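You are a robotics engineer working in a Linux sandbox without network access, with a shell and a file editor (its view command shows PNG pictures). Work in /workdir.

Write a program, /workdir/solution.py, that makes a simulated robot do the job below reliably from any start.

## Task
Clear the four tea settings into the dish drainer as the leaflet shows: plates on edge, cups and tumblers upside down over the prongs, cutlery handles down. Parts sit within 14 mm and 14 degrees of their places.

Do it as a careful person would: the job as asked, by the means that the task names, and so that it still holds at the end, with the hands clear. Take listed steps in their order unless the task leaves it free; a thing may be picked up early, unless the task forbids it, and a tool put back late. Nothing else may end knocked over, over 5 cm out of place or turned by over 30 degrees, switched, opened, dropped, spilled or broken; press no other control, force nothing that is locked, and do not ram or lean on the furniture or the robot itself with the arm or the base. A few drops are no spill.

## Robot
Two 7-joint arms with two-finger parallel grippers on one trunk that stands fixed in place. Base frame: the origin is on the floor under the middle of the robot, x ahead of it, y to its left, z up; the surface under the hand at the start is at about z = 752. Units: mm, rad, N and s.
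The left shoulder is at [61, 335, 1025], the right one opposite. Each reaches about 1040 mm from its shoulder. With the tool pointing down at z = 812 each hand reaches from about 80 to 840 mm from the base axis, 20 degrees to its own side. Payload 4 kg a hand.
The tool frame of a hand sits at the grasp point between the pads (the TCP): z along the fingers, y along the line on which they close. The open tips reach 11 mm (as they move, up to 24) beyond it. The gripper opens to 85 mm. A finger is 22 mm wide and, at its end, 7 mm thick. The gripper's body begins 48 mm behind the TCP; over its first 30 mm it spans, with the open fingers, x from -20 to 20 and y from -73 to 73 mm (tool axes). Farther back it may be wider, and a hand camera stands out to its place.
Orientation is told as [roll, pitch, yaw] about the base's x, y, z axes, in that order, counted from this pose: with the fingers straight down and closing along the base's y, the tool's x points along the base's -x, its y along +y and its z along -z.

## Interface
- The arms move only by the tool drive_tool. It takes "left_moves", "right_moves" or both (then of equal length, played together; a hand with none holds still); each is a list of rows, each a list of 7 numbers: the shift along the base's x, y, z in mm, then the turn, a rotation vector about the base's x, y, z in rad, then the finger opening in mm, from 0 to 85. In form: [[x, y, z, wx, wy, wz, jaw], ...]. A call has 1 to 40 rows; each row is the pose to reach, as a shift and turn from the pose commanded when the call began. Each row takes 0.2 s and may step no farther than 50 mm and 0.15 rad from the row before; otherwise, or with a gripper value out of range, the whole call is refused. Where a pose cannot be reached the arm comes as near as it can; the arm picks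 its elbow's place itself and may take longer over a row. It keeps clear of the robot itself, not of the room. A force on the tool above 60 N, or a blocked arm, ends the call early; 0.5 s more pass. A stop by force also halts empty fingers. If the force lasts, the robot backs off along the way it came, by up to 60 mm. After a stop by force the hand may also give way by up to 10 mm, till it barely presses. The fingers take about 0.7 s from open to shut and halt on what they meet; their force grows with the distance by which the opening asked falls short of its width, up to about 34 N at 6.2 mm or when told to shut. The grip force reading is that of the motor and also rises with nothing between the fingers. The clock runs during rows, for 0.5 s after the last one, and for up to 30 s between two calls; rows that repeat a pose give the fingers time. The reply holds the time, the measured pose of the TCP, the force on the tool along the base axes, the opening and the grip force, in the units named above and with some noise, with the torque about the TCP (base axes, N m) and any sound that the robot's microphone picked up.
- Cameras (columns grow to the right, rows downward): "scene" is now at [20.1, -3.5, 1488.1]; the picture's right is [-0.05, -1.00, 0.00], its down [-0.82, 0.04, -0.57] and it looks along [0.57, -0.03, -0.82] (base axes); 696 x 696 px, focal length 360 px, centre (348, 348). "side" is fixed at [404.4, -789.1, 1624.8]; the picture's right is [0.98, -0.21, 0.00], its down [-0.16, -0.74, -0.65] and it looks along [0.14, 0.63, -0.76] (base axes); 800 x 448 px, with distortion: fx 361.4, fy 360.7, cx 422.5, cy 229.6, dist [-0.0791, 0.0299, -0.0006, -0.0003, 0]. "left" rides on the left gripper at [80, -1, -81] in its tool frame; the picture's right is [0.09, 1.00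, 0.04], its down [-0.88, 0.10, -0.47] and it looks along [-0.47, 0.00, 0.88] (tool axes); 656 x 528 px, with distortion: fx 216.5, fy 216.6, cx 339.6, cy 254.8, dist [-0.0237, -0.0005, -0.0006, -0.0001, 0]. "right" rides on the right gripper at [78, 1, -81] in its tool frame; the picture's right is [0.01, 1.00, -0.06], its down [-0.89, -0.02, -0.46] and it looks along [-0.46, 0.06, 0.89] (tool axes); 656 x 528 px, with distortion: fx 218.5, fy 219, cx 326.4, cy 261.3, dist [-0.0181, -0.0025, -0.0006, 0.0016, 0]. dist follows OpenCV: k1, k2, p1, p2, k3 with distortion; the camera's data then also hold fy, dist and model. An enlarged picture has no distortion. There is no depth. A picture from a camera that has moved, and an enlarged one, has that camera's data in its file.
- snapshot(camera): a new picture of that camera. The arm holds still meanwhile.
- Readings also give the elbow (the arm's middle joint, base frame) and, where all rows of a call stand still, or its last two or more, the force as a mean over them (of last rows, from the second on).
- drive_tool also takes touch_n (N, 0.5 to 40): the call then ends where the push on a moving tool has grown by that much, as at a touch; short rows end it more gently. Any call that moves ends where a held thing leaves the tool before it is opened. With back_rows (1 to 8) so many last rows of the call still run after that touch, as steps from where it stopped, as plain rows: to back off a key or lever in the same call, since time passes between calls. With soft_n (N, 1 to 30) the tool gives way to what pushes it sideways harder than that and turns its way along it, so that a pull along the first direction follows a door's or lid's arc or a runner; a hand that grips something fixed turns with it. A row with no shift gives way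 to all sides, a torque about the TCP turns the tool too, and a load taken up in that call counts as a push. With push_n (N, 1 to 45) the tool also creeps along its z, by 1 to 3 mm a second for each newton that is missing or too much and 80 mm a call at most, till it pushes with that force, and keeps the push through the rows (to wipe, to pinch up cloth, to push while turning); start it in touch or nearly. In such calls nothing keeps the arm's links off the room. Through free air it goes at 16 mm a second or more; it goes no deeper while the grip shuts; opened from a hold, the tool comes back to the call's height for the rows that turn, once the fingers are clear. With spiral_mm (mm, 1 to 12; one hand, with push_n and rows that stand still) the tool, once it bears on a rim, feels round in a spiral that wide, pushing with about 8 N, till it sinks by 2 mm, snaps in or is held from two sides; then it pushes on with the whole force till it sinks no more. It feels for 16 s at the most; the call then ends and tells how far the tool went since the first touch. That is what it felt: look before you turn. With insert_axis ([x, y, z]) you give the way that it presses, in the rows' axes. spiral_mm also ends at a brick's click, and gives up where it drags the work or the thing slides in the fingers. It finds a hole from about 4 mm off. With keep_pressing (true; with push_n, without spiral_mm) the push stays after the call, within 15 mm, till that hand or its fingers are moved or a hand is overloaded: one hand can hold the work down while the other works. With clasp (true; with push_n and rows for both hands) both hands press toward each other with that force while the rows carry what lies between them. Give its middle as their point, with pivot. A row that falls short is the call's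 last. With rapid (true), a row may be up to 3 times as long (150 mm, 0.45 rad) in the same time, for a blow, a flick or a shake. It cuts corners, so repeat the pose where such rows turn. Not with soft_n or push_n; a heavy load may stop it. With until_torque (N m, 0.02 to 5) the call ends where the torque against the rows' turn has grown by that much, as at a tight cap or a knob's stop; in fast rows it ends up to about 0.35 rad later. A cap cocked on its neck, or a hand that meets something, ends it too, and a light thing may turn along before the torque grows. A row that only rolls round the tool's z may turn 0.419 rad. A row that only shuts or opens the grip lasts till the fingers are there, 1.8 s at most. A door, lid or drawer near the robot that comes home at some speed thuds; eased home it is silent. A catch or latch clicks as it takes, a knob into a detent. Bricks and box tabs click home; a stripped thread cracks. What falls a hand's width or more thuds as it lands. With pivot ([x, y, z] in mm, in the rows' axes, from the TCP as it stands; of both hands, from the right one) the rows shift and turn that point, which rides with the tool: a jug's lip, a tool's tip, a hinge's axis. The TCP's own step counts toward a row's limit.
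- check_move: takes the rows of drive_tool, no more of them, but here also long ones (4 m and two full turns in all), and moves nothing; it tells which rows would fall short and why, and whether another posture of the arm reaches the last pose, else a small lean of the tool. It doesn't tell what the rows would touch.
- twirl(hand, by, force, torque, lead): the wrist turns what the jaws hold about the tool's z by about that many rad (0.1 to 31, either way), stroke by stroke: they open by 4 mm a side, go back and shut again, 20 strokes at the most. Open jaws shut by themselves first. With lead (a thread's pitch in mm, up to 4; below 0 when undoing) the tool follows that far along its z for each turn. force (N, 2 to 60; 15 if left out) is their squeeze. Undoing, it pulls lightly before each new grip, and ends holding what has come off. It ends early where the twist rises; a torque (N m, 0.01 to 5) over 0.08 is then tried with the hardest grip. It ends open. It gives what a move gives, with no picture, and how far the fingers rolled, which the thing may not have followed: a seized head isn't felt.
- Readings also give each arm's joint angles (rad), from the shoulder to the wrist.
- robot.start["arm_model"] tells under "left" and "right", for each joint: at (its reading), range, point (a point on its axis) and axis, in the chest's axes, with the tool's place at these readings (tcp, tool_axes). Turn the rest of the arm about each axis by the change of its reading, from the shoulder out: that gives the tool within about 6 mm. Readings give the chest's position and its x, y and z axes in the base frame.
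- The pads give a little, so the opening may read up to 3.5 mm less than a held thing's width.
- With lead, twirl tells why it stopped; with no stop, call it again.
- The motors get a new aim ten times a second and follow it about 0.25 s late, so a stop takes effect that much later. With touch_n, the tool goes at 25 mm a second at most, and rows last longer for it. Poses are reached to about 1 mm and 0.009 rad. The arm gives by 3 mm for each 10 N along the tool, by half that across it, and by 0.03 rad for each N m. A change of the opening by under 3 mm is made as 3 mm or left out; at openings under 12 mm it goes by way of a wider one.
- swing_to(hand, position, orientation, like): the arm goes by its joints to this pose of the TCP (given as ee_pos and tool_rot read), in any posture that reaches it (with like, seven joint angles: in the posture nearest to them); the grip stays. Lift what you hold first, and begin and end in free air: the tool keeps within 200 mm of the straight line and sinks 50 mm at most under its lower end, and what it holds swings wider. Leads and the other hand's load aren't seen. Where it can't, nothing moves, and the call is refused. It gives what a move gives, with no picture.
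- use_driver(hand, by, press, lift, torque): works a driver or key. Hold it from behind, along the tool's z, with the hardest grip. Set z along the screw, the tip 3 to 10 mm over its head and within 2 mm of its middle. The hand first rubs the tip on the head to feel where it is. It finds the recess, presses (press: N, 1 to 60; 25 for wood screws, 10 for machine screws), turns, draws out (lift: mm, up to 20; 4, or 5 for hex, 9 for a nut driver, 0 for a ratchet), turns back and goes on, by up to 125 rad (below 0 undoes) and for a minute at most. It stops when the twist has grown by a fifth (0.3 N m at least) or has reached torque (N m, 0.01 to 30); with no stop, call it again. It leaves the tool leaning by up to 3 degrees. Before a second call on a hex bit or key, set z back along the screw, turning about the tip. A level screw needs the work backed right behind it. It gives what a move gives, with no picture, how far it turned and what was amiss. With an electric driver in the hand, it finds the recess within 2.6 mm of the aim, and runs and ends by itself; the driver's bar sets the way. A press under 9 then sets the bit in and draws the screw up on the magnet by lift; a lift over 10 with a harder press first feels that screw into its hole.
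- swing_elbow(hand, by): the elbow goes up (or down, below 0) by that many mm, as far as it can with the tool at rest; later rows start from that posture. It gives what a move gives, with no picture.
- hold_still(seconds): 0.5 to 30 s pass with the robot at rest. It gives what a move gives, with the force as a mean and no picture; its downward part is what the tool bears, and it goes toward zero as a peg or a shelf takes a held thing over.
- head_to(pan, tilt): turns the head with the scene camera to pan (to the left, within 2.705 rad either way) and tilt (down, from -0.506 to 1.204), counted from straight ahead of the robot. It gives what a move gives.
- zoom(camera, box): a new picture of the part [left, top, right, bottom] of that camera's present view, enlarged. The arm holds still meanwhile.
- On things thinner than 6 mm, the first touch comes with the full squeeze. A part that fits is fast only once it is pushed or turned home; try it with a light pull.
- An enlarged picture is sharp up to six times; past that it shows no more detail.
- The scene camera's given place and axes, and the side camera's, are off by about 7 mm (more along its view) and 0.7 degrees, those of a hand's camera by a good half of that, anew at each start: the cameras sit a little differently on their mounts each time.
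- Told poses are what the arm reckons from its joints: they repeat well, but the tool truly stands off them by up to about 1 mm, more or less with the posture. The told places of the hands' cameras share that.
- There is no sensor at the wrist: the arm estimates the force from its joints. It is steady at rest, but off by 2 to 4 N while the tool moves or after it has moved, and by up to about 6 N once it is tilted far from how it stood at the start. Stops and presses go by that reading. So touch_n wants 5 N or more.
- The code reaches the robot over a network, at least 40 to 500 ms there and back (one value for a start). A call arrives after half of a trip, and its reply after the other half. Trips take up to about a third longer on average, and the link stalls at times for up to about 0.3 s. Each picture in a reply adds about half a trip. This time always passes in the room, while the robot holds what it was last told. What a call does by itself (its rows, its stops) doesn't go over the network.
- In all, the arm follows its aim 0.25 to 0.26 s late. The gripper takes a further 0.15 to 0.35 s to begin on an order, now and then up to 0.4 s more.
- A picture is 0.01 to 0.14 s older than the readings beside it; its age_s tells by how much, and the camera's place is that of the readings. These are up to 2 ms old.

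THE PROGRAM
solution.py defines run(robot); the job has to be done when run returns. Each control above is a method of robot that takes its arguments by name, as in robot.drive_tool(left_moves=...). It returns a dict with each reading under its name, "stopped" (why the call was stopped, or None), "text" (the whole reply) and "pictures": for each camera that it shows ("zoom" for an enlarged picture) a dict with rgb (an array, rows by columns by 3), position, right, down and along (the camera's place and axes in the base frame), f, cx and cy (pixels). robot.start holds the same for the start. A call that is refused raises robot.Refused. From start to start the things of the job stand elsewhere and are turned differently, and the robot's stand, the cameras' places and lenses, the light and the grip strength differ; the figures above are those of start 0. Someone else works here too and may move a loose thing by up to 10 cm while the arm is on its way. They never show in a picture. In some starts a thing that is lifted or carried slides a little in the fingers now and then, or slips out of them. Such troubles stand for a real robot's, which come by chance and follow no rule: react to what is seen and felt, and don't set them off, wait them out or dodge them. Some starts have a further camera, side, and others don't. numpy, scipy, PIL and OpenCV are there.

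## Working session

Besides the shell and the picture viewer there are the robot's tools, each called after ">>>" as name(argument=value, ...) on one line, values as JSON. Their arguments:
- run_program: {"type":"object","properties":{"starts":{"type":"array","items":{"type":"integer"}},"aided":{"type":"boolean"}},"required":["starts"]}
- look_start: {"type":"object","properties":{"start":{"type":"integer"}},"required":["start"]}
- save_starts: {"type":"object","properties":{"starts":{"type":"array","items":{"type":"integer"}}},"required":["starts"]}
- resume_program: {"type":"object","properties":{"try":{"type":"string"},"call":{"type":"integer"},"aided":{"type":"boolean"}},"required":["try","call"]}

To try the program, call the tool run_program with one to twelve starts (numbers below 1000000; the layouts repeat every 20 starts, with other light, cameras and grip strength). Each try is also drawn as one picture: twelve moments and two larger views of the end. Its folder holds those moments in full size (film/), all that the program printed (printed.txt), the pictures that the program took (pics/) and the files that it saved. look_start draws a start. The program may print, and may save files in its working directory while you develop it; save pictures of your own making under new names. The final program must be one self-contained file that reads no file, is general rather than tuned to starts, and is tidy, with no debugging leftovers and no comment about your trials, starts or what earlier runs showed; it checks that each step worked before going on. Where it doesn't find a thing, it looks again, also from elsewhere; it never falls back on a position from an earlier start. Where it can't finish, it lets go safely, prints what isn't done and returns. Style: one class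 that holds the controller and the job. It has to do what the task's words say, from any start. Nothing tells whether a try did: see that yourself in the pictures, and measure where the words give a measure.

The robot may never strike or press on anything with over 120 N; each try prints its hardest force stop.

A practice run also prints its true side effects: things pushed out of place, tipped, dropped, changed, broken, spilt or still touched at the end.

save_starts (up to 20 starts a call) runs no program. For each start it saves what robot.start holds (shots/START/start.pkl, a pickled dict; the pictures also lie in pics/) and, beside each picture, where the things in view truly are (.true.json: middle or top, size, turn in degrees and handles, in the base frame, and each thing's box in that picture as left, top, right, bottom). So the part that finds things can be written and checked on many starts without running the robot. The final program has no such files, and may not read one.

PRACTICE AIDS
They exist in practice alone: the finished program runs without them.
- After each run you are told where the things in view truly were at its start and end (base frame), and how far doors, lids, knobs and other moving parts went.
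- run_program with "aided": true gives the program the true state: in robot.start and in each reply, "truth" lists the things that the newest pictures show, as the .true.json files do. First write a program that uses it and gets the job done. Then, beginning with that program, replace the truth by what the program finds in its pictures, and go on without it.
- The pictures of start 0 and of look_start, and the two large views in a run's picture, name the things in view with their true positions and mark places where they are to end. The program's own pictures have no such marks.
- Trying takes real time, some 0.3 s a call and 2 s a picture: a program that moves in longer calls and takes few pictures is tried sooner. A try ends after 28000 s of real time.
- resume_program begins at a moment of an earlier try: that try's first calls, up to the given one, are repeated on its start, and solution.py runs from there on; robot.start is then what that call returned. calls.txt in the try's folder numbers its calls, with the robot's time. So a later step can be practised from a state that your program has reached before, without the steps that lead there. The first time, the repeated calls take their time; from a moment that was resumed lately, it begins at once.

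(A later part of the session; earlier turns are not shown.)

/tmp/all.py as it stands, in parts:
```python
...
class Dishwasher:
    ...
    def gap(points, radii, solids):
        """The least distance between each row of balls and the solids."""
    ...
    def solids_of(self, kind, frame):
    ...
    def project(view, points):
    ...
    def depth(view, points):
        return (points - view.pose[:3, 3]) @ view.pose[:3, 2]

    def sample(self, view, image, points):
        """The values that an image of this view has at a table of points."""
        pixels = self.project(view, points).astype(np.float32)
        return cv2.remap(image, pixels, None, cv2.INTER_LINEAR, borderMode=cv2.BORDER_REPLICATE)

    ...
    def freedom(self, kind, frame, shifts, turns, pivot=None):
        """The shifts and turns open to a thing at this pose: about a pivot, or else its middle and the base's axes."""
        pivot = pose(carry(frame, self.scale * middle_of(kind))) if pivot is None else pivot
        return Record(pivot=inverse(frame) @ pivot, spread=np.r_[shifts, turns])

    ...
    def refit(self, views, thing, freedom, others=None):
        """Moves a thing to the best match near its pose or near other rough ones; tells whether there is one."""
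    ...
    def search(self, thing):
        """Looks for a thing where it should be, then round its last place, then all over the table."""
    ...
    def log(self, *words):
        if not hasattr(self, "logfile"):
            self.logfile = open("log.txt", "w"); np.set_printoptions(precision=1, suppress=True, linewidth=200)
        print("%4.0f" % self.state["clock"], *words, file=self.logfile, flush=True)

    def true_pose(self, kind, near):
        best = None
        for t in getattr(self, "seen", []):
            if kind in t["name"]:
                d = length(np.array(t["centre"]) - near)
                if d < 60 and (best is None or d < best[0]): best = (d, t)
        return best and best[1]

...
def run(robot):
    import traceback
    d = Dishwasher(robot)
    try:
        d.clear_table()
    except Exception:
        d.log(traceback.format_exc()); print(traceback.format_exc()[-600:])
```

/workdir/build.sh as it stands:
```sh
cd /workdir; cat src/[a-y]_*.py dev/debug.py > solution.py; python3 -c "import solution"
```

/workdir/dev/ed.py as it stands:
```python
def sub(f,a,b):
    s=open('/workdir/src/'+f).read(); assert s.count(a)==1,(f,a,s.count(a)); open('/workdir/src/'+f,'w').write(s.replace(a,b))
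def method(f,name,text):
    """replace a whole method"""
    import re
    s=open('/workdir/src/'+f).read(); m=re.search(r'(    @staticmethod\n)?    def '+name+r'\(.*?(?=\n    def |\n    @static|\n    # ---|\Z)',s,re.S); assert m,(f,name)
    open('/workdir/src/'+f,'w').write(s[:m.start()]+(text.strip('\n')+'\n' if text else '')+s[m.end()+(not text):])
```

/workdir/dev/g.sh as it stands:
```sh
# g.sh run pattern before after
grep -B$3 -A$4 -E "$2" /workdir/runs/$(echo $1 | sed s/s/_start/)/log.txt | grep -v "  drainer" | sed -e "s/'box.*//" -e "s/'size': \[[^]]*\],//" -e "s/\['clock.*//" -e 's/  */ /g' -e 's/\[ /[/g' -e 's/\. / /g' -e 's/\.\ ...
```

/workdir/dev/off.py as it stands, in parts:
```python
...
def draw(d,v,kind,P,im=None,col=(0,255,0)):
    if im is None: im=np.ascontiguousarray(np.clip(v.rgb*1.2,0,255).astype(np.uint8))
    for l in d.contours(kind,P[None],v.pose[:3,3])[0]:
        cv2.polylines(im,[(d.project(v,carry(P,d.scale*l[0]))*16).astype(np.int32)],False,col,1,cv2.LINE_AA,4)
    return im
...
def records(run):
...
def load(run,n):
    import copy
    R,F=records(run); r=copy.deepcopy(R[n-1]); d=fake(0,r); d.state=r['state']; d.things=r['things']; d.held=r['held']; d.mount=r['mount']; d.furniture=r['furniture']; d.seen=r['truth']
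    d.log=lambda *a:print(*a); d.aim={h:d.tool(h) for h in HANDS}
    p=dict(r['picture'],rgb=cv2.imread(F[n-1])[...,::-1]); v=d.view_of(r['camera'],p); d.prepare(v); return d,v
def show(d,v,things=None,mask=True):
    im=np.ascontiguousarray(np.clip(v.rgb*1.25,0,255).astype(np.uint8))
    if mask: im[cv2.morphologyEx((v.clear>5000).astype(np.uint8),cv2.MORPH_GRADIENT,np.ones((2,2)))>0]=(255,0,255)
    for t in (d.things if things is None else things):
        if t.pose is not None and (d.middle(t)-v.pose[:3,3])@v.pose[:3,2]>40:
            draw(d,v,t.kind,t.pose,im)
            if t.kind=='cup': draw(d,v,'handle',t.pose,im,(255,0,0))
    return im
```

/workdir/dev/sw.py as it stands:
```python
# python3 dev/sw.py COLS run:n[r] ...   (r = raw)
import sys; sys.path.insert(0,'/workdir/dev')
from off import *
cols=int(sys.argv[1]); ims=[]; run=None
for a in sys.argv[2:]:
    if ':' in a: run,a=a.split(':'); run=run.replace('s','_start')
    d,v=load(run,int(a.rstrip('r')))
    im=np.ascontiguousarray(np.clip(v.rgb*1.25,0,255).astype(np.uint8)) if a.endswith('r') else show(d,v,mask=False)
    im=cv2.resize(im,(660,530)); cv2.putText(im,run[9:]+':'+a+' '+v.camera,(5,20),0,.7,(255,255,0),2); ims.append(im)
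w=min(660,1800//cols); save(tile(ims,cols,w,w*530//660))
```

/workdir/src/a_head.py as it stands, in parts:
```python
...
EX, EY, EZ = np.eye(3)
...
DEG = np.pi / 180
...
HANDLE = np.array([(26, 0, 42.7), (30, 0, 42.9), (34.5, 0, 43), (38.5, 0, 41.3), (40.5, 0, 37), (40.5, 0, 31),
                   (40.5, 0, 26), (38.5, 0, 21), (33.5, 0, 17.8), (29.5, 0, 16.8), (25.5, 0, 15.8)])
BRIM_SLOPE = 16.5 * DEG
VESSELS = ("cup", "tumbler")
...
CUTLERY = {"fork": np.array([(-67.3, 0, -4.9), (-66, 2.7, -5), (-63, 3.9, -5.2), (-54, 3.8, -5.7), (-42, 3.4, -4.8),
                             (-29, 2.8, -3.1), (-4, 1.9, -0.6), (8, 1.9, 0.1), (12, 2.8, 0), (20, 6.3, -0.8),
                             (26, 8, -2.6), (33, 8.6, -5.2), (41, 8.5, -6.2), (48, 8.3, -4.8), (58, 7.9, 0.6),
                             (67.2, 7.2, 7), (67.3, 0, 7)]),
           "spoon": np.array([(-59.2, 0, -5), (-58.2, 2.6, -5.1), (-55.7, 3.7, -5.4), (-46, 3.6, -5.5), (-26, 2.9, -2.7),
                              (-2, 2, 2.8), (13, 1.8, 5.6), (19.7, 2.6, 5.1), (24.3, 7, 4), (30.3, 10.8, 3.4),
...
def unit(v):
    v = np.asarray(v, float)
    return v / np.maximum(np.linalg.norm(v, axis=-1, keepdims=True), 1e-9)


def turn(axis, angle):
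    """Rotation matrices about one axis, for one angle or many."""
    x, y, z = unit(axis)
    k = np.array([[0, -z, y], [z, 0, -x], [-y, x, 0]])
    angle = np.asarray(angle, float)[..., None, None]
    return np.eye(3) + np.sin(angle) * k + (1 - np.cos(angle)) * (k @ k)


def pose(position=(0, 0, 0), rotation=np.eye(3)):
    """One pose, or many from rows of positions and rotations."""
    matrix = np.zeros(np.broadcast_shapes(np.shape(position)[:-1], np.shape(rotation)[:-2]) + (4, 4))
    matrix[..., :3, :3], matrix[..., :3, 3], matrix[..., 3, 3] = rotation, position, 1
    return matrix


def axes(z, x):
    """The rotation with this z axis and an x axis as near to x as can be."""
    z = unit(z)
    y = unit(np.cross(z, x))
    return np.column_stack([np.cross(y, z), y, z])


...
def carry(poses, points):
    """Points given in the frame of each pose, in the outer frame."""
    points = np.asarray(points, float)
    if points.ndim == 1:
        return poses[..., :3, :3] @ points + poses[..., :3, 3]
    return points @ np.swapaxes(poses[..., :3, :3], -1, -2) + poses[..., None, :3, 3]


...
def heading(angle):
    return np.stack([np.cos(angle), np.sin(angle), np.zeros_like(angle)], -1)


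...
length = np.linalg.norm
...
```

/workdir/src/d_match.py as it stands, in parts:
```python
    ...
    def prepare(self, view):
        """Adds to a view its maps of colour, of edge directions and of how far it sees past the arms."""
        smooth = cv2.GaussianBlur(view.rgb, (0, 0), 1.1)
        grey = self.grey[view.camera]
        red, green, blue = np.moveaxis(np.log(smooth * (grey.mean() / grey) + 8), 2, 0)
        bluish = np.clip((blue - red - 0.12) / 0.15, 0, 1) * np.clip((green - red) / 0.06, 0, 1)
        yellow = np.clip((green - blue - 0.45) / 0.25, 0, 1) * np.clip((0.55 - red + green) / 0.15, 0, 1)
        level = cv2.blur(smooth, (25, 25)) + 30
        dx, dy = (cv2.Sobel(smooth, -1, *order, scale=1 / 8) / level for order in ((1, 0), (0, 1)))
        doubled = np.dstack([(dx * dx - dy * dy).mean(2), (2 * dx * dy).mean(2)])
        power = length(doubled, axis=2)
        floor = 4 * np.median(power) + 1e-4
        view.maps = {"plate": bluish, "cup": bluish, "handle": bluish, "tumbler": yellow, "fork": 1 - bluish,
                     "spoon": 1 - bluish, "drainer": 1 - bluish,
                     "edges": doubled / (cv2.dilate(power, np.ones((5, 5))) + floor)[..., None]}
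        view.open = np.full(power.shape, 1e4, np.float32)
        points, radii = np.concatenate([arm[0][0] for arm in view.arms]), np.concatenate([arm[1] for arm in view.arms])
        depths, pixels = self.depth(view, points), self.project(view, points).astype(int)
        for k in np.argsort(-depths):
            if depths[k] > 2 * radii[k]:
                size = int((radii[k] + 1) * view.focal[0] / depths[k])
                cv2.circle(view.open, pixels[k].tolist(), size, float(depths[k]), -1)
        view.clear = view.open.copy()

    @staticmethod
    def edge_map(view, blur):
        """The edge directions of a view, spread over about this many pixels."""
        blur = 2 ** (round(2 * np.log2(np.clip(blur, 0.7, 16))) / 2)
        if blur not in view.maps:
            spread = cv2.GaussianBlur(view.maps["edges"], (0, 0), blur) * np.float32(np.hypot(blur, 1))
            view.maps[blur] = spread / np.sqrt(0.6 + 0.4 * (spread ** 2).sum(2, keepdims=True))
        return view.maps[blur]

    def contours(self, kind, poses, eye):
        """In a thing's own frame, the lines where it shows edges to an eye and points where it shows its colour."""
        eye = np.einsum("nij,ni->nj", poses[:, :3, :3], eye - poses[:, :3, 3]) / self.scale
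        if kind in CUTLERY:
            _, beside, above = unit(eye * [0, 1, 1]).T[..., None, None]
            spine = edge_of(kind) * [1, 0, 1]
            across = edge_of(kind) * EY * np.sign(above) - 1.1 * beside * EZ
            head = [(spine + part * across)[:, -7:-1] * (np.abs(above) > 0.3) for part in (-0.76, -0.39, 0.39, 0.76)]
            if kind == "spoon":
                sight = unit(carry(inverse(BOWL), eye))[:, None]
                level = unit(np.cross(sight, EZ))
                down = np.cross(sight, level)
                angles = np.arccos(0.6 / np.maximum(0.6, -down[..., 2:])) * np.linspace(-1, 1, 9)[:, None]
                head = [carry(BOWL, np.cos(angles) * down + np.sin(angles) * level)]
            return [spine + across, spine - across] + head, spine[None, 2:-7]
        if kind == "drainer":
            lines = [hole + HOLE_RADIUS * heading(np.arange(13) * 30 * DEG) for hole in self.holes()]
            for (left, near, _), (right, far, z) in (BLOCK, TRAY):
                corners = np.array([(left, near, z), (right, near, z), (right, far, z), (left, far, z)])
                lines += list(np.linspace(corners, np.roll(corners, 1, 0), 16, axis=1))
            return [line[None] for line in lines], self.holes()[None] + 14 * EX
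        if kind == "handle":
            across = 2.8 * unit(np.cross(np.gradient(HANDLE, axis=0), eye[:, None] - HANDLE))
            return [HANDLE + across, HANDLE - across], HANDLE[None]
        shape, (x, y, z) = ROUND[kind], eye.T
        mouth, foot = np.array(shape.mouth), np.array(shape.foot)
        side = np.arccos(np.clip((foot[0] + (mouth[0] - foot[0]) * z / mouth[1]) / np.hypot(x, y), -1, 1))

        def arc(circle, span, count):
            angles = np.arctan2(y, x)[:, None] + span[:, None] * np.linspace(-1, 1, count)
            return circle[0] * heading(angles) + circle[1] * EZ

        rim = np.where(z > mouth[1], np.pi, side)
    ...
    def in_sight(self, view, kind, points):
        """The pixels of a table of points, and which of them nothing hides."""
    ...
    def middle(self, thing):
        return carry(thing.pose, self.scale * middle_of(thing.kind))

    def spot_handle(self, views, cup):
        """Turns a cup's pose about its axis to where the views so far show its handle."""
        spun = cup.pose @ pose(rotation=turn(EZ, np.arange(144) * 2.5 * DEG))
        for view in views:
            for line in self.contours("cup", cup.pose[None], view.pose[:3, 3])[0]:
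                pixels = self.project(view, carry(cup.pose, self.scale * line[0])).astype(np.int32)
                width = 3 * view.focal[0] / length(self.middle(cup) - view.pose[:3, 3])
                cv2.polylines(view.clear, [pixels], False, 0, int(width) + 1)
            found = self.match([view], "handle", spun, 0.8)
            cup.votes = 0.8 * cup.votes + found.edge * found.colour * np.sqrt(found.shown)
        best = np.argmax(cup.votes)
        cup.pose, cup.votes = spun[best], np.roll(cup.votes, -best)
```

View /workdir/dev/m.png

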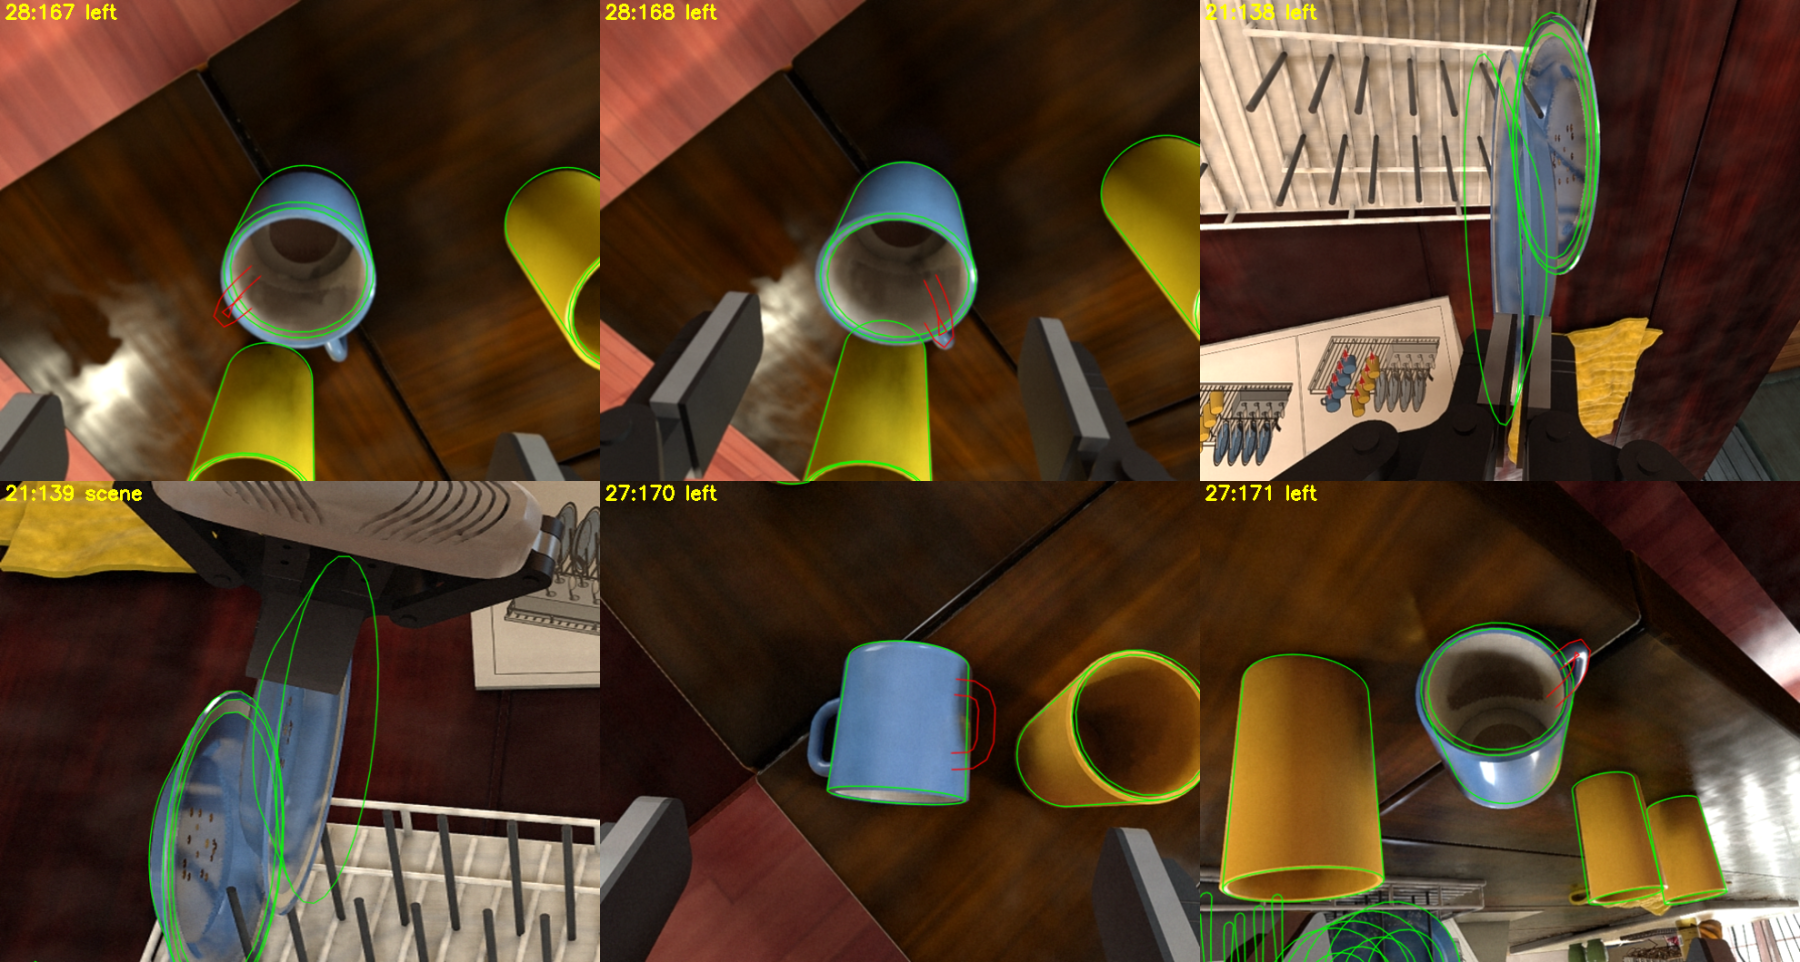

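```bash
cd /workdir; cat > dev/st.py <<'E'
import re,sys,glob,numpy as np
np.set_printoptions(precision=1,suppress=True)
V=lambda s:np.array(s.split(),float)
from collections import defaultdict
S=defaultdict(list); D=[]
for f in sorted(glob.glob(f'/workdir/runs/{sys.argv[1]}/log.txt')):
    ph=None
    for l in open(f):
        if ' meet ' in l: ph='meet'
        if ' place l' in l or ' place r' in l: ph='over'
        if 'seated at' in l: ph='seat'
        if 'inspect' in l: ph='insp'
        m=re.search(r'drainer (\S+) (\S+)$',l)
        if m: D.append(float(m[1]))
        m=re.search(r'v(\d+) FIT (\w+) (\S+) .*? d \[(.*?)\] (\d)',l)
        if m:
            d=V(m[4]); e=re.search(r'err \[(.*?)\]',l); e=np.linalg.norm(V(e[1])) if e else np.nan
            if e>30: e=np.nan
            S[m[2],ph].append((float(m[3]),e,np.linalg.norm(d[:3]),np.linalg.norm(d[3:])))
            if len(sys.argv)>2 and (ph in('meet','over') and (np.linalg.norm(d[:3])>4.5 or np.linalg.norm(d[3:])>8) or e>5 or float(m[3])<.42): print(f.split('/')[-2][9:],'v'+m[1],m[2],ph,m[3],'e%.0f'%e,d.round().astype(int),m[5])
for k,v in sorted(S.items()):
    v=np.array(v); print(*k,len(v),'score %.2f %.2f'%(v[:,0].min(),np.median(v[:,0])),'err',np.nanpercentile(v[:,1],[50,90]),'d',np.percentile(v[:,2],[50,90]),np.percentile(v[:,3],[50,90]))
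if D: print('drainer',np.percentile(D,[0,5,25,50,90])*100)
E
python3 dev/st.py '019_*' 1; grep -h "drainer search" runs/019*/log.txt | sed 's/.*\[//; s/\]//' | awk '{m=0; for(i=2;i<=NF;i++) if($i>m) m=$i; print m-$1}' | sort -n | tail -3
```

```text
21 v94 fork meet 0.76 enan [ 0  3 -3 -1  0  0] 0
21 v139 plate over 0.32 e10 [0 0 0 0 0 0] 1
21 v143 plate over 0.72 e5 [ 1  2 -2  1 -1 -1] 0
21 v151 plate seat 0.61 e9 [ 4  2  0 -4  0  0] 0
21 v162 plate over 0.76 enan [ 6  0 -1  0 -3 -1] 0
21 v167 plate insp 0.66 e19 [ 13   5 -17   1   0   0] 1
21 v169 plate insp 0.71 e19 [0 0 0 0 0 0] 0
21 v171 plate insp 0.64 e16 [-3 -1  1 -1  0  0] 0
21 v181 plate over 0.77 e12 [ 1 -3  2 -1  0  1] 0
21 v184 plate over 0.84 e11 [-2  0  0  0  1  0] 0
21 v271 cup insp 0.41 enan [-1  0  0  0  0  0] 0
21 v273 cup insp 0.39 e2 [-2 -3  1 -1  0  0] 0
22 v44 spoon meet 0.60 e1 [-3 -2 -4 -3  0  2] 0
22 v119 plate over 0.86 e3 [-6  1 -3  1  5  2] 0
22 v199 tumbler meet 0.84 enan [-2  5 -1 -1  0  0] 0
22 v272 tumbler over 0.66 e5 [ 1  1  3  1 -2  0] 0
22 v275 tumbler over 0.66 e5 [-1  2  0  2  1  0] 0
23 v133 plate over 0.82 e4 [ 2 -1  4  0 -2 -1] 0
24 v140 plate over 0.79 e3 [-4 -1  3  1  1  0] 0
24 v163 plate insp 0.80 e7 [6 2 0 0 1 0] 0
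25 v132 plate seat 0.69 e5 [ 8  3 -7 -3 -1  0] 1
25 v143 plate over 0.60 enan [ 5  2 -9  0  1  0] 1
25 v150 plate insp 0.83 e6 [ 0  0  0 -1 -2  0] 0
25 v171 cup over 0.52 e3 [ 0  2 -4 -2 -2  0] 0
25 v181 cup over 0.45 e3 [ 0 -1 -4  2  1  0] 0
25 v191 cup over 0.59 enan [ 1  1 -7  3 -3  3] 0
25 v212 tumbler over 0.88 e4 [ 2  2 -5  0  1  0] 0
25 v222 tumbler over 0.83 e3 [ 2  1 -4  0 -1  0] 0
25 v232 tumbler over 0.81 enan [ 1  1 -5  0  1  0] 0
25 v237 cup insp 0.51 e7 [ 1  0 -6  0  0  2] 1
26 v29 spoon seat 0.37 e2 [ -5   2   0  -1 -13  -4] 1
26 v31 spoon seat 0.37 e3 [-1  0  0  1  0 -2] 0
26 v33 spoon seat 0.41 e2 [ 0 -1  0  0  0 -3] 0
26 v49 spoon meet 0.52 e1 [ 0 -2  0  8  0  0] 0
26 v148 plate over 0.70 e5 [ 2  1 -2  1  0  0] 0
26 v171 plate insp 0.50 e12 [ 11   0 -12   0   1   0] 1
26 v173 plate insp 0.65 e11 [-2  0  0  0  0  0] 0
26 v218 cup meet 0.84 e9 [ 1  0 -1  5 50 16] 0
26 v220 cup over 0.49 e3 [  1   0  -8   3   8 -50] 0
26 v224 cup over 0.53 e6 [-5  0 -3  0 10  0] 0
28 v96 fork over 0.62 enan [-1 -3  4  5  0  0] 1
28 v174 cup meet 0.88 enan [-1  1  0  5 50  4] 0
28 v194 cup meet 0.78 e20 [ -1   0  -2   2 158   2] 0
28 v197 cup meet 0.77 e20 [ 0  0  0 -1  0  0] 0
28 v199 cup over 0.72 e1 [   2    3   -1    4    3 -155] 0
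29 v186 cup meet 0.86 e19 [   1    0    0   12 -131  -13] 0
29 v188 cup over 0.56 e1 [  0  -3 -10   1   2 138] 0
29 v236 cup meet 0.71 e4 [ 4 -3  0  0  0  0] 0
29 v238 cup over 0.52 e6 [ 1 -1  2 -1  0  0] 0
29 v241 cup over 0.52 e5 [0 0 0 0 0 0] 0
29 v244 cup over 0.52 e6 [0 0 0 0 0 0] 0
29 v247 cup over 0.52 e6 [0 0 0 0 0 0] 0
41 v48 spoon meet 0.57 e1 [ -1  -6  -8 -12   0   0] 1
41 v58 spoon meet 0.61 enan [ 0 -4 -4 -4  0  0] 0
41 v63 spoon seat 0.39 enan [-1 -2  0 -2  1 -2] 0
42 v66 fork over 0.64 e6 [-1  0  4  4  0  0] 1
cup insp 46 score 0.39 0.62 err [1.4 2.9] d [0.9 1.8] [2.  3.4]
cup meet 49 score 0.61 0.77 err [1.3 5.6] d [1.3 2.2] [1.4 3. ]
cup over 53 score 0.45 0.61 err [1.5 5.2] d [1.4 4.5] [2.9 5.2]
cup seat 46 score 0.48 0.66 err [1.5 2.4] d [1.5 2.5] [1.6 3.1]
fork insp 53 score 0.47 0.65 err [1.5 3.6] d [1.  1.7] [1.3 2.7]
fork meet 47 score 0.51 0.68 err [1.5 3.2] d [1.8 3.3] [0.8 1.8]
fork over 49 score 0.44 0.65 err [2.5 4.3] d [2.2 3.6] [1.2 3.4]
fork seat 50 score 0.50 0.66 err [1.9 2.8] d [1.5 3. ] [4.9 8.5]
plate insp 52 score 0.50 0.72 err [ 1.4 11.5] d [1.5 4.6] [0.9 1.4]
plate over 52 score 0.32 0.80 err [2.3 5.1] d [2.7 4.2] [1.1 2.6]
plate seat 49 score 0.45 0.73 err [2.3 4.3] d [2.7 4.2] [2.4 3.2]
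spoon insp 49 score 0.42 0.52 err [1.7 2.8] d [1.1 1.8] [1.9 6.5]
spoon meet 47 score 0.49 0.62 err [1.5 2.7] d [2.  3.5] [1.1 3.1]
spoon over 48 score 0.50 0.59 err [1.5 2.3] d [1.3 2.5] [0.8 1.9]
spoon seat 50 score 0.37 0.52 err [1.4 2.7] d [1.2 2. ] [2.9 4.9]
tumbler insp 45 score 0.50 0.85 err [1.1 3. ] d [0.5 1.5] [0.5 1.3]
tumbler meet 48 score 0.55 0.82 err [1.1 1.8] d [1.7 2.9] [0.6 1.2]
tumbler over 59 score 0.66 0.85 err [1.  2.2] d [1.1 2.8] [0.6 1.6]
tumbler seat 45 score 0.71 0.91 err [1.2 2.5] d [1.1 1.9] [0.5 1. ]
drainer [ 9. 48. 53. 57. 63.]
10.4
10.7
11.5
```

```bash
cd /workdir; export OMP_NUM_THREADS=1 OPENBLAS_NUM_THREADS=1; sh dev/g.sh 019s29 "v238 FIT" 5 6 150 | grep -v short; python3 -W ignore dev/sw.py 3 019s21:166 168 169 019s26:172 019s29:240 241
```

```text
1490 gripped 50.7 want 51.4 [-0.6, -1.7, 0.3]
1493 meet cost 3.2 [-0.4 0.9 -0.6 2 -1.3 1.2 -2 ] [-0.8 1.1 -1 1.9 -0.9 1 0.3]
1505 v236 FIT cup 0.71 [412 -5 1040] y-173 t90 | err [0 -3.7 -0.5] y-172 t90 d [3.5 -3 0 0.4 0 -0.5] 0 0.00 0.00 0.00
1513 taken 51.1 want 50.2 [-2.9, 0.3, 0.8] [-1.1, -2.4, 3.3]
1516 place right 1 cost 2.6 z [0 0 -1] [0.1 0.5 -0.2 1.6 0.1 1 0.4]
1523 v238 FIT cup 0.52 [513 -224 839] y-90 t179 | err [0.7 -0.8 5.6] y-90 t0 d [0.6 -0.7 1.6 -1.3 0.5 0.2] 0 0.00 0.00
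1527 seated at 41.3 [0.2, 0.1, 2.1]
1530 TROUBLE a cup did not go down into its place
1530 ===== cup 5
1530 place right 1 cost 1.4 z [0 0 -1] [0.1 0.5 -0.2 1.7 0.1 1 0.4]
```

View /workdir/dev/m.png

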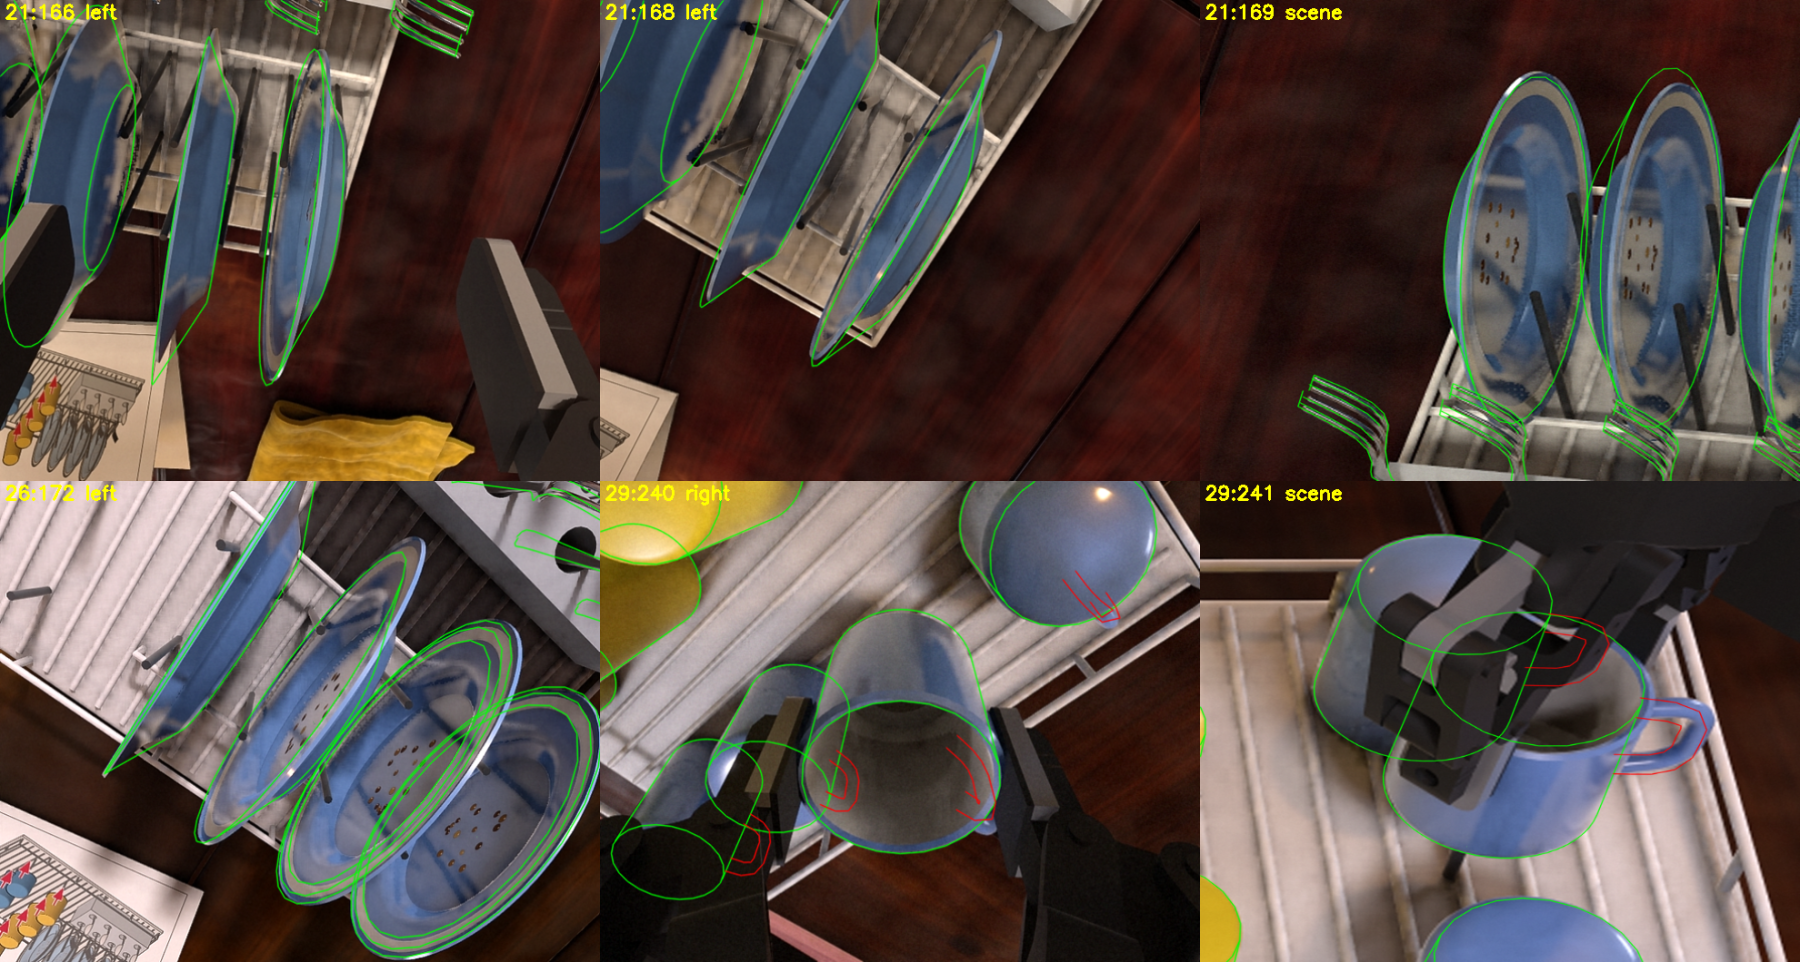

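```bash
cd /workdir/dev
python3 - <<'E'
from ed import *
method('d_match.py','spot_handle','''
    def spot_handle(self, views, cup):
        """Turns a cup's pose about its axis to where the views so far show its handle: a blue bar with two edges."""
        spun = cup.pose @ pose(rotation=turn(EZ, np.arange(144) * 2.5 * DEG))
        points, body = carry(spun, self.scale * HANDLE), self.solids_of("cup", cup.pose)[:1]
        self.mask(views, cup, also_behind=("plate", "cup"))
        for view in views:
            for line in self.outline(view, cup):
                cv2.polylines(view.clear, [line], False, 0, self.pixels_across(view, cup, 2.5))
            sight = unit(view.pose[:3, 3] - points)
            across = unit(np.cross(np.gradient(points, axis=1), sight))
            pixels, shown = self.in_sight(view, "cup", points)
            shown &= self.gap(points[:, :, None] + sight[:, :, None] * np.arange(3, 70, 2)[:, None], 0, body) > 0
            blue, *beside = (self.sample(view, view.maps["cup"], points + k * across) for k in (0, -6, 6))
            edges = sum(self.sample(view, self.edge_map(view, self.pixels_across(view, cup, 0.6)), points + k * across)
                        for k in (-2.8, 2.8))
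            signs = ((blue - 0.5) * (1 - np.minimum(*beside))
                     + 0.3 * (blue * self.alignment(edges, np.gradient(pixels, axis=1)) - 0.4))
            cup.votes = 0.85 * cup.votes + (signs * shown).mean(1)
        best = np.argmax(ndimage.gaussian_filter1d(cup.votes, 1.5, mode="wrap"))
        cup.pose, cup.votes = spun[best], np.roll(cup.votes, -best)
''')
method('d_match.py','mask','''
    def outline(self, view, thing):
        lines = self.contours(thing.kind, thing.pose[None], view.pose[:3, 3])[0]
        return [self.project(view, carry(thing.pose, self.scale * line[0])).astype(np.int32) for line in lines]

    def pixels_across(self, view, thing, width):
        return int(width * view.focal[0] / length(self.middle(thing) - view.pose[:3, 3])) + 1

    def mask(self, views, thing, also_behind=()):
        """Marks what the other things hide of this one, or all that they cover while its place is unknown."""
        for view in views:
            if not view.maps:
                self.prepare(view)
            view.clear, eye = view.open.copy(), view.pose[:3, 3]
            distance = np.inf if thing.pose is None else length(self.middle(thing) - eye)
            for other in self.things:
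                if other is thing or other.pose is None or self.depth(view, self.middle(other)) < 40:
                    continue
                lies_under = other.kind == "plate" and abs(other.pose[2, 2]) > 0.9 and thing.kind in CUTLERY
                if lies_under or (length(self.middle(other) - eye) > distance and other.kind not in also_behind):
                    continue
                lines = self.outline(view, other)
                border = np.r_[lines[0], lines[1][::-1]] if other.kind in CUTLERY else cv2.convexHull(np.vstack(lines))
                cv2.fillPoly(view.clear, [border], 0)
                cv2.polylines(view.clear, [border], True, 0, self.pixels_across(view, other, 3))
''')
sub('d_match.py','''        if kind == "handle":
            across = 2.8 * unit(np.cross(np.gradient(HANDLE, axis=0), eye[:, None] - HANDLE))
            return [HANDLE + across, HANDLE - across], HANDLE[None]
''','')
sub('d_match.py','''"cup": bluish, "handle": bluish, "tumbler": yellow, "fork": 1 - bluish,
                     "spoon": 1 - bluish, "drainer": 1 - bluish,
                     "edges"''','''"cup": bluish, "tumbler": yellow,
                     "fork": 1 - bluish, "spoon": 1 - bluish, "drainer": 1 - bluish,
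                     "edges"''')
method('d_match.py','match','''
    @staticmethod
    def alignment(edges, directions):
        """From 1 where edges run along these directions in a picture to -1 where they cross them."""
        dx, dy = np.moveaxis(unit(directions), -1, 0)
        return -edges[..., 0] * (dx * dx - dy * dy) - edges[..., 1] * 2 * dx * dy

    def wrong_end(self, view, kind, poses):
        """Counts points on the end that faces a view: those not white inside or not blue beneath, and all in sight."""
        if kind not in WHITE_RING:
            return np.zeros((2, len(poses)))
        radius, top, bottom = self.scale * np.array(WHITE_RING[kind])
        facing = np.einsum("ni,ni->n", poses[:, :3, 2], unit(view.pose[:3, 3] - carry(poses, (top + bottom) / 2 * EZ)))
        ring = radius * heading(np.arange(12) * 30 * DEG) + np.where(facing > 0, top, bottom)[:, None, None] * EZ
        pixels, shown = self.in_sight(view, kind, carry(poses, ring))
        blue = cv2.remap(view.maps[kind], pixels, None, cv2.INTER_LINEAR)
        shown &= np.abs(facing[:, None]) > 0.5
        return (np.abs(blue - (facing[:, None] < 0)) * shown).sum(1), shown.sum(1)

    def match(self, views, kind, poses, blur=1.0):
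        """For each pose of a thing: how well its edges and its colours show, and how much of it is in sight."""
        sums = np.zeros((7, len(poses)))
        for view in views:
            lines, skin = self.contours(kind, poses, view.pose[:3, 3])
            joined = np.concatenate([np.arange(line.shape[1]) > 0 for line in lines])[1:]
            pixels, shown = self.in_sight(view, kind, carry(poses, self.scale * np.concatenate(lines, 1)))
            middles, steps = (pixels[:, 1:] + pixels[:, :-1]) / 2, np.diff(pixels, axis=1)
            density = view.focal[0] / length(poses[:, :3, 3] - view.pose[:3, 3], axis=1).mean()
            edges = cv2.remap(self.edge_map(view, blur * density), middles, None, cv2.INTER_LINEAR)
            weight = joined * length(steps, axis=2) / density
            shown = weight * (shown[:, 1:] & shown[:, :-1])
            pixels, clear = self.in_sight(view, kind, carry(poses, self.scale * skin))
            colour = cv2.remap(view.maps[kind], pixels, None, cv2.INTER_LINEAR)
            parts = (shown * self.alignment(edges, steps), shown, weight, colour * clear, clear)
            sums += [*(part.sum(1) for part in parts), *self.wrong_end(view, kind, poses)]
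        edge, colour, wrong = sums[0] / (0.75 * sums[1] + 0.25 * sums[2]), *(sums[3::2] / (sums[4::2] + 1))
        return Record(score=edge * (0.3 + 0.7 * np.sqrt(colour)) * (1 - 0.7 * wrong ** 2), shown=sums[1] / sums[2])
''')
sub('a_head.py','''BRIM_SLOPE =''','''# A ring that shows white from above and blue from beneath: its radius and its two heights.
WHITE_RING = {"plate": (67.7, 16.5, 13.5), "cup": (13.0, 53.8, 0.0)}
BRIM_SLOPE =''')
s=open('off.py').read()
s=s.replace("if t.kind=='cup': draw(d,v,'handle',t.pose,im,(255,0,0))","if t.kind=='cup': cv2.polylines(im,[d.project(v,carry(t.pose,d.scale*HANDLE)).astype(np.int32)],False,(255,0,0),1)")
open('off.py','w').write(s)
E
cat > t15.py <<'E'
# handle estimator: replay all cup sightings in log order
from off import *
import re
def one(run):
    out=[]; votes={}; n_ok=0; errs=[]
    R,F=records(run)
    for l in open(f'/workdir/runs/{run}/log.txt'):
        m=re.search(r'v(\d+) (found|refit|FIT) cup (\S+) \[(.*?)\]',l)
        if not m or float(m[3])<.36: continue
        n=int(m[1]); c=np.array(m[4].split(),float); k=len(l.split('] ')[-1].split())-1 if m[2]=='FIT' else 1
        if n>=len(R): continue
        d,v=load(run,n); views=[load(run,j)[1] for j in range(n-k+1,n)]+[v]
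        i=min(range(12,16),key=lambda i:min(1e9 if T[i].pose is None else length(T[i].pose[:3,3]+T[i].pose[:3,2]*27-c) for T in ([R[n]['things']] if m[2]=='found' else [d.things])))
        cup=d.things[i]; d.log=lambda *a:0
        if m[2]=='found': d.things=R[n]['things']; import copy; d.things=copy.deepcopy(d.things); cup=d.things[i]; votes[i]=(0.,0.)
        t=d.true_pose('cup',c)
        if not t: continue
        sh=d.spot_handle; d.spot_handle=lambda *a:0
        if m[2]!='found': d.refit(views,cup,d.freedom('cup',cup.pose,(3,3,2*(k>1)),(.03*(k>1),)*3))
        off=np.array(t['centre'])-d.middle(cup)
        if abs(cup.pose[2,2])>.95: x=heading(t['yaw']*DEG)
        else: x=unit(off-cup.pose[:3,2]*(off@cup.pose[:3,2]))
        if length(off)>25: continue
        true=pose(cup.pose[:3,3],axes(cup.pose[:3,2],x)); cup.pose=true; cup.votes=votes.get(i,(0.,))[0]
        sh(views,cup); a=np.arctan2(cup.pose[:3,0]@true[:3,1],cup.pose[:3,0]@true[:3,0])/DEG
        w=np.roll(cup.votes,int(round(a/2.5))); votes[i]=(w,); errs.append(abs(a))
        margin=w[np.r_[-4:5]].max()-w[10:-10].max()
        if abs(a)>12 and (abs(cup.pose[2,2])>.95 or abs(a)>25): out.append(f'v{n}{m[2][:2]}:{a:.0f}({margin:.2f})')
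    return run[9:]+' '+str(np.percentile(errs,[50,80,90]))+' '+' '.join(out)
from multiprocessing import Pool
for o in Pool(2).imap(one,[f.split('/')[-1] for f in sorted(glob.glob('/workdir/runs/'+sys.argv[1]))]): print(o)
E
export OMP_NUM_THREADS=1 OPENBLAS_NUM_THREADS=1; time python3 -W ignore t15.py '019_*'
```

```text
21 [0.  2.5 2.5] v11fo:-27(-0.05)
22 [0. 0. 1.] v10fo:-173(-0.10)
23 [0.  2.5 2.5] 
24 [0.  1.  2.5] v10fo:-158(-0.07)
25 [0.  2.5 2.5] 
26 [0.   0.   0.25] 
27 [0.  2.5 4. ] v169fo:-163(-0.16) v204fo:168(-0.09)
28 [0.  0.  2.5] v10fo:-120(-0.15)
29 [0.  2.5 2.5] v11fo:-45(-0.10)
40 [0.  2.5 2.5] 
41 [0.  2.5 2.5] v11fo:-17(0.00)
42 [0. 0. 1.] 
real	0m50.495s
user	1m36.271s
sys	0m1.756s
```

```bash
cd /workdir; sh build.sh; grep -n "def " src/d_match.py | cut -c1-80; cat dev/t10.py
```

```text
3:    def prepare(self, view):
28:    def edge_map(view, blur):
36:    def contours(self, kind, poses, eye):
61:        def arc(circle, span, count):
75:    def in_sight(self, view, kind, points):
85:    def alignment(edges, directions):
90:    def wrong_end(self, view, kind, poses):
102:    def match(self, views, kind, poses, blur=1.0):
121:    def fit(self, views, kind, seeds, freedom, blur=3.0, stiffness=0.005):
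139:    def outline(self, view, thing):
143:    def pixels_across(self, view, thing, width):
146:    def mask(self, views, thing, also_behind=()):
164:    def middle(self, thing):
167:    def spot_handle(self, views, cup):
from sf import *
from multiprocessing import Pool
def one(a):
    run,n=a; d,V,t,old=replay(run,n,True); o=[x for x in d.out if 'FIT' in x][0]
    cen=lambda P:carry(P,d.scale*(middle_of(t.kind)+[10.2*(t.kind=='cup'),0,1.1*(t.kind=='plate')]))
    T=d.true_pose(t.kind,cen(old))
    if not T or length(cen(old)-T['centre'])>30: return None
    ang=lambda P:abs(np.arccos(P[2,2])/DEG-T.get('tilt',0))
    sc=d.fit(V[-1:],t.kind,t.pose,d.freedom(t.kind,t.pose,(3,3,0),(0,0,0),V[-1].pose),2)
    return (t.kind,'seat' if 'SEAT' in ' '.join(d.out) else 'meet' if len(V)==3 else 'over'),np.r_[cen(t.pose)-T['centre'],ang(t.pose),length(cen(old)-T['centre']),ang(old),float(o.split()[3]),((cen(sc)-T['centre'])@V[-1].pose[:3,:3])[:2]],(run,n),o
if __name__=='__main__':
    J=[(p.split('/')[-2],int(re.search(r'v(\d+)',l)[1])) for a in sys.argv[1:] for p in sorted(glob.glob(f'/workdir/runs/{a}/log.txt')) for l in open(p) if ' FIT ' in l]
    R=[r for r in Pool(2).map(one,J,20) if r]; pickle.dump(R,open('/tmp/fits.pkl','wb')); np.set_printoptions(precision=1)
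    for k in sorted({r[0] for r in R}):
        A=np.array([r[1] for r in R if r[0]==k]); print(*k,len(A),'mean',A[:,:4].mean(0),'sd',A[:,:3].std(0),'max %.1f %.0f'%(length(A[:,:3],axis=1).max(),A[:,3].max()),'prior %.1f max %.0f %.0f'%(A[:,4].mean(),A[:,4].max(),A[:,5].max()),'score>%.2f'%A[:,6].min(),'scene',A[:,7:].mean(0),A[:,7:].std(0))
    for r in R:
        if length(r[1][:3])>5 or r[1][3]>7 or (r[1][4]>6 and r[0][1]!='seat'): print(r[2][0][-2:],r[0][1],r[3][:140])
```

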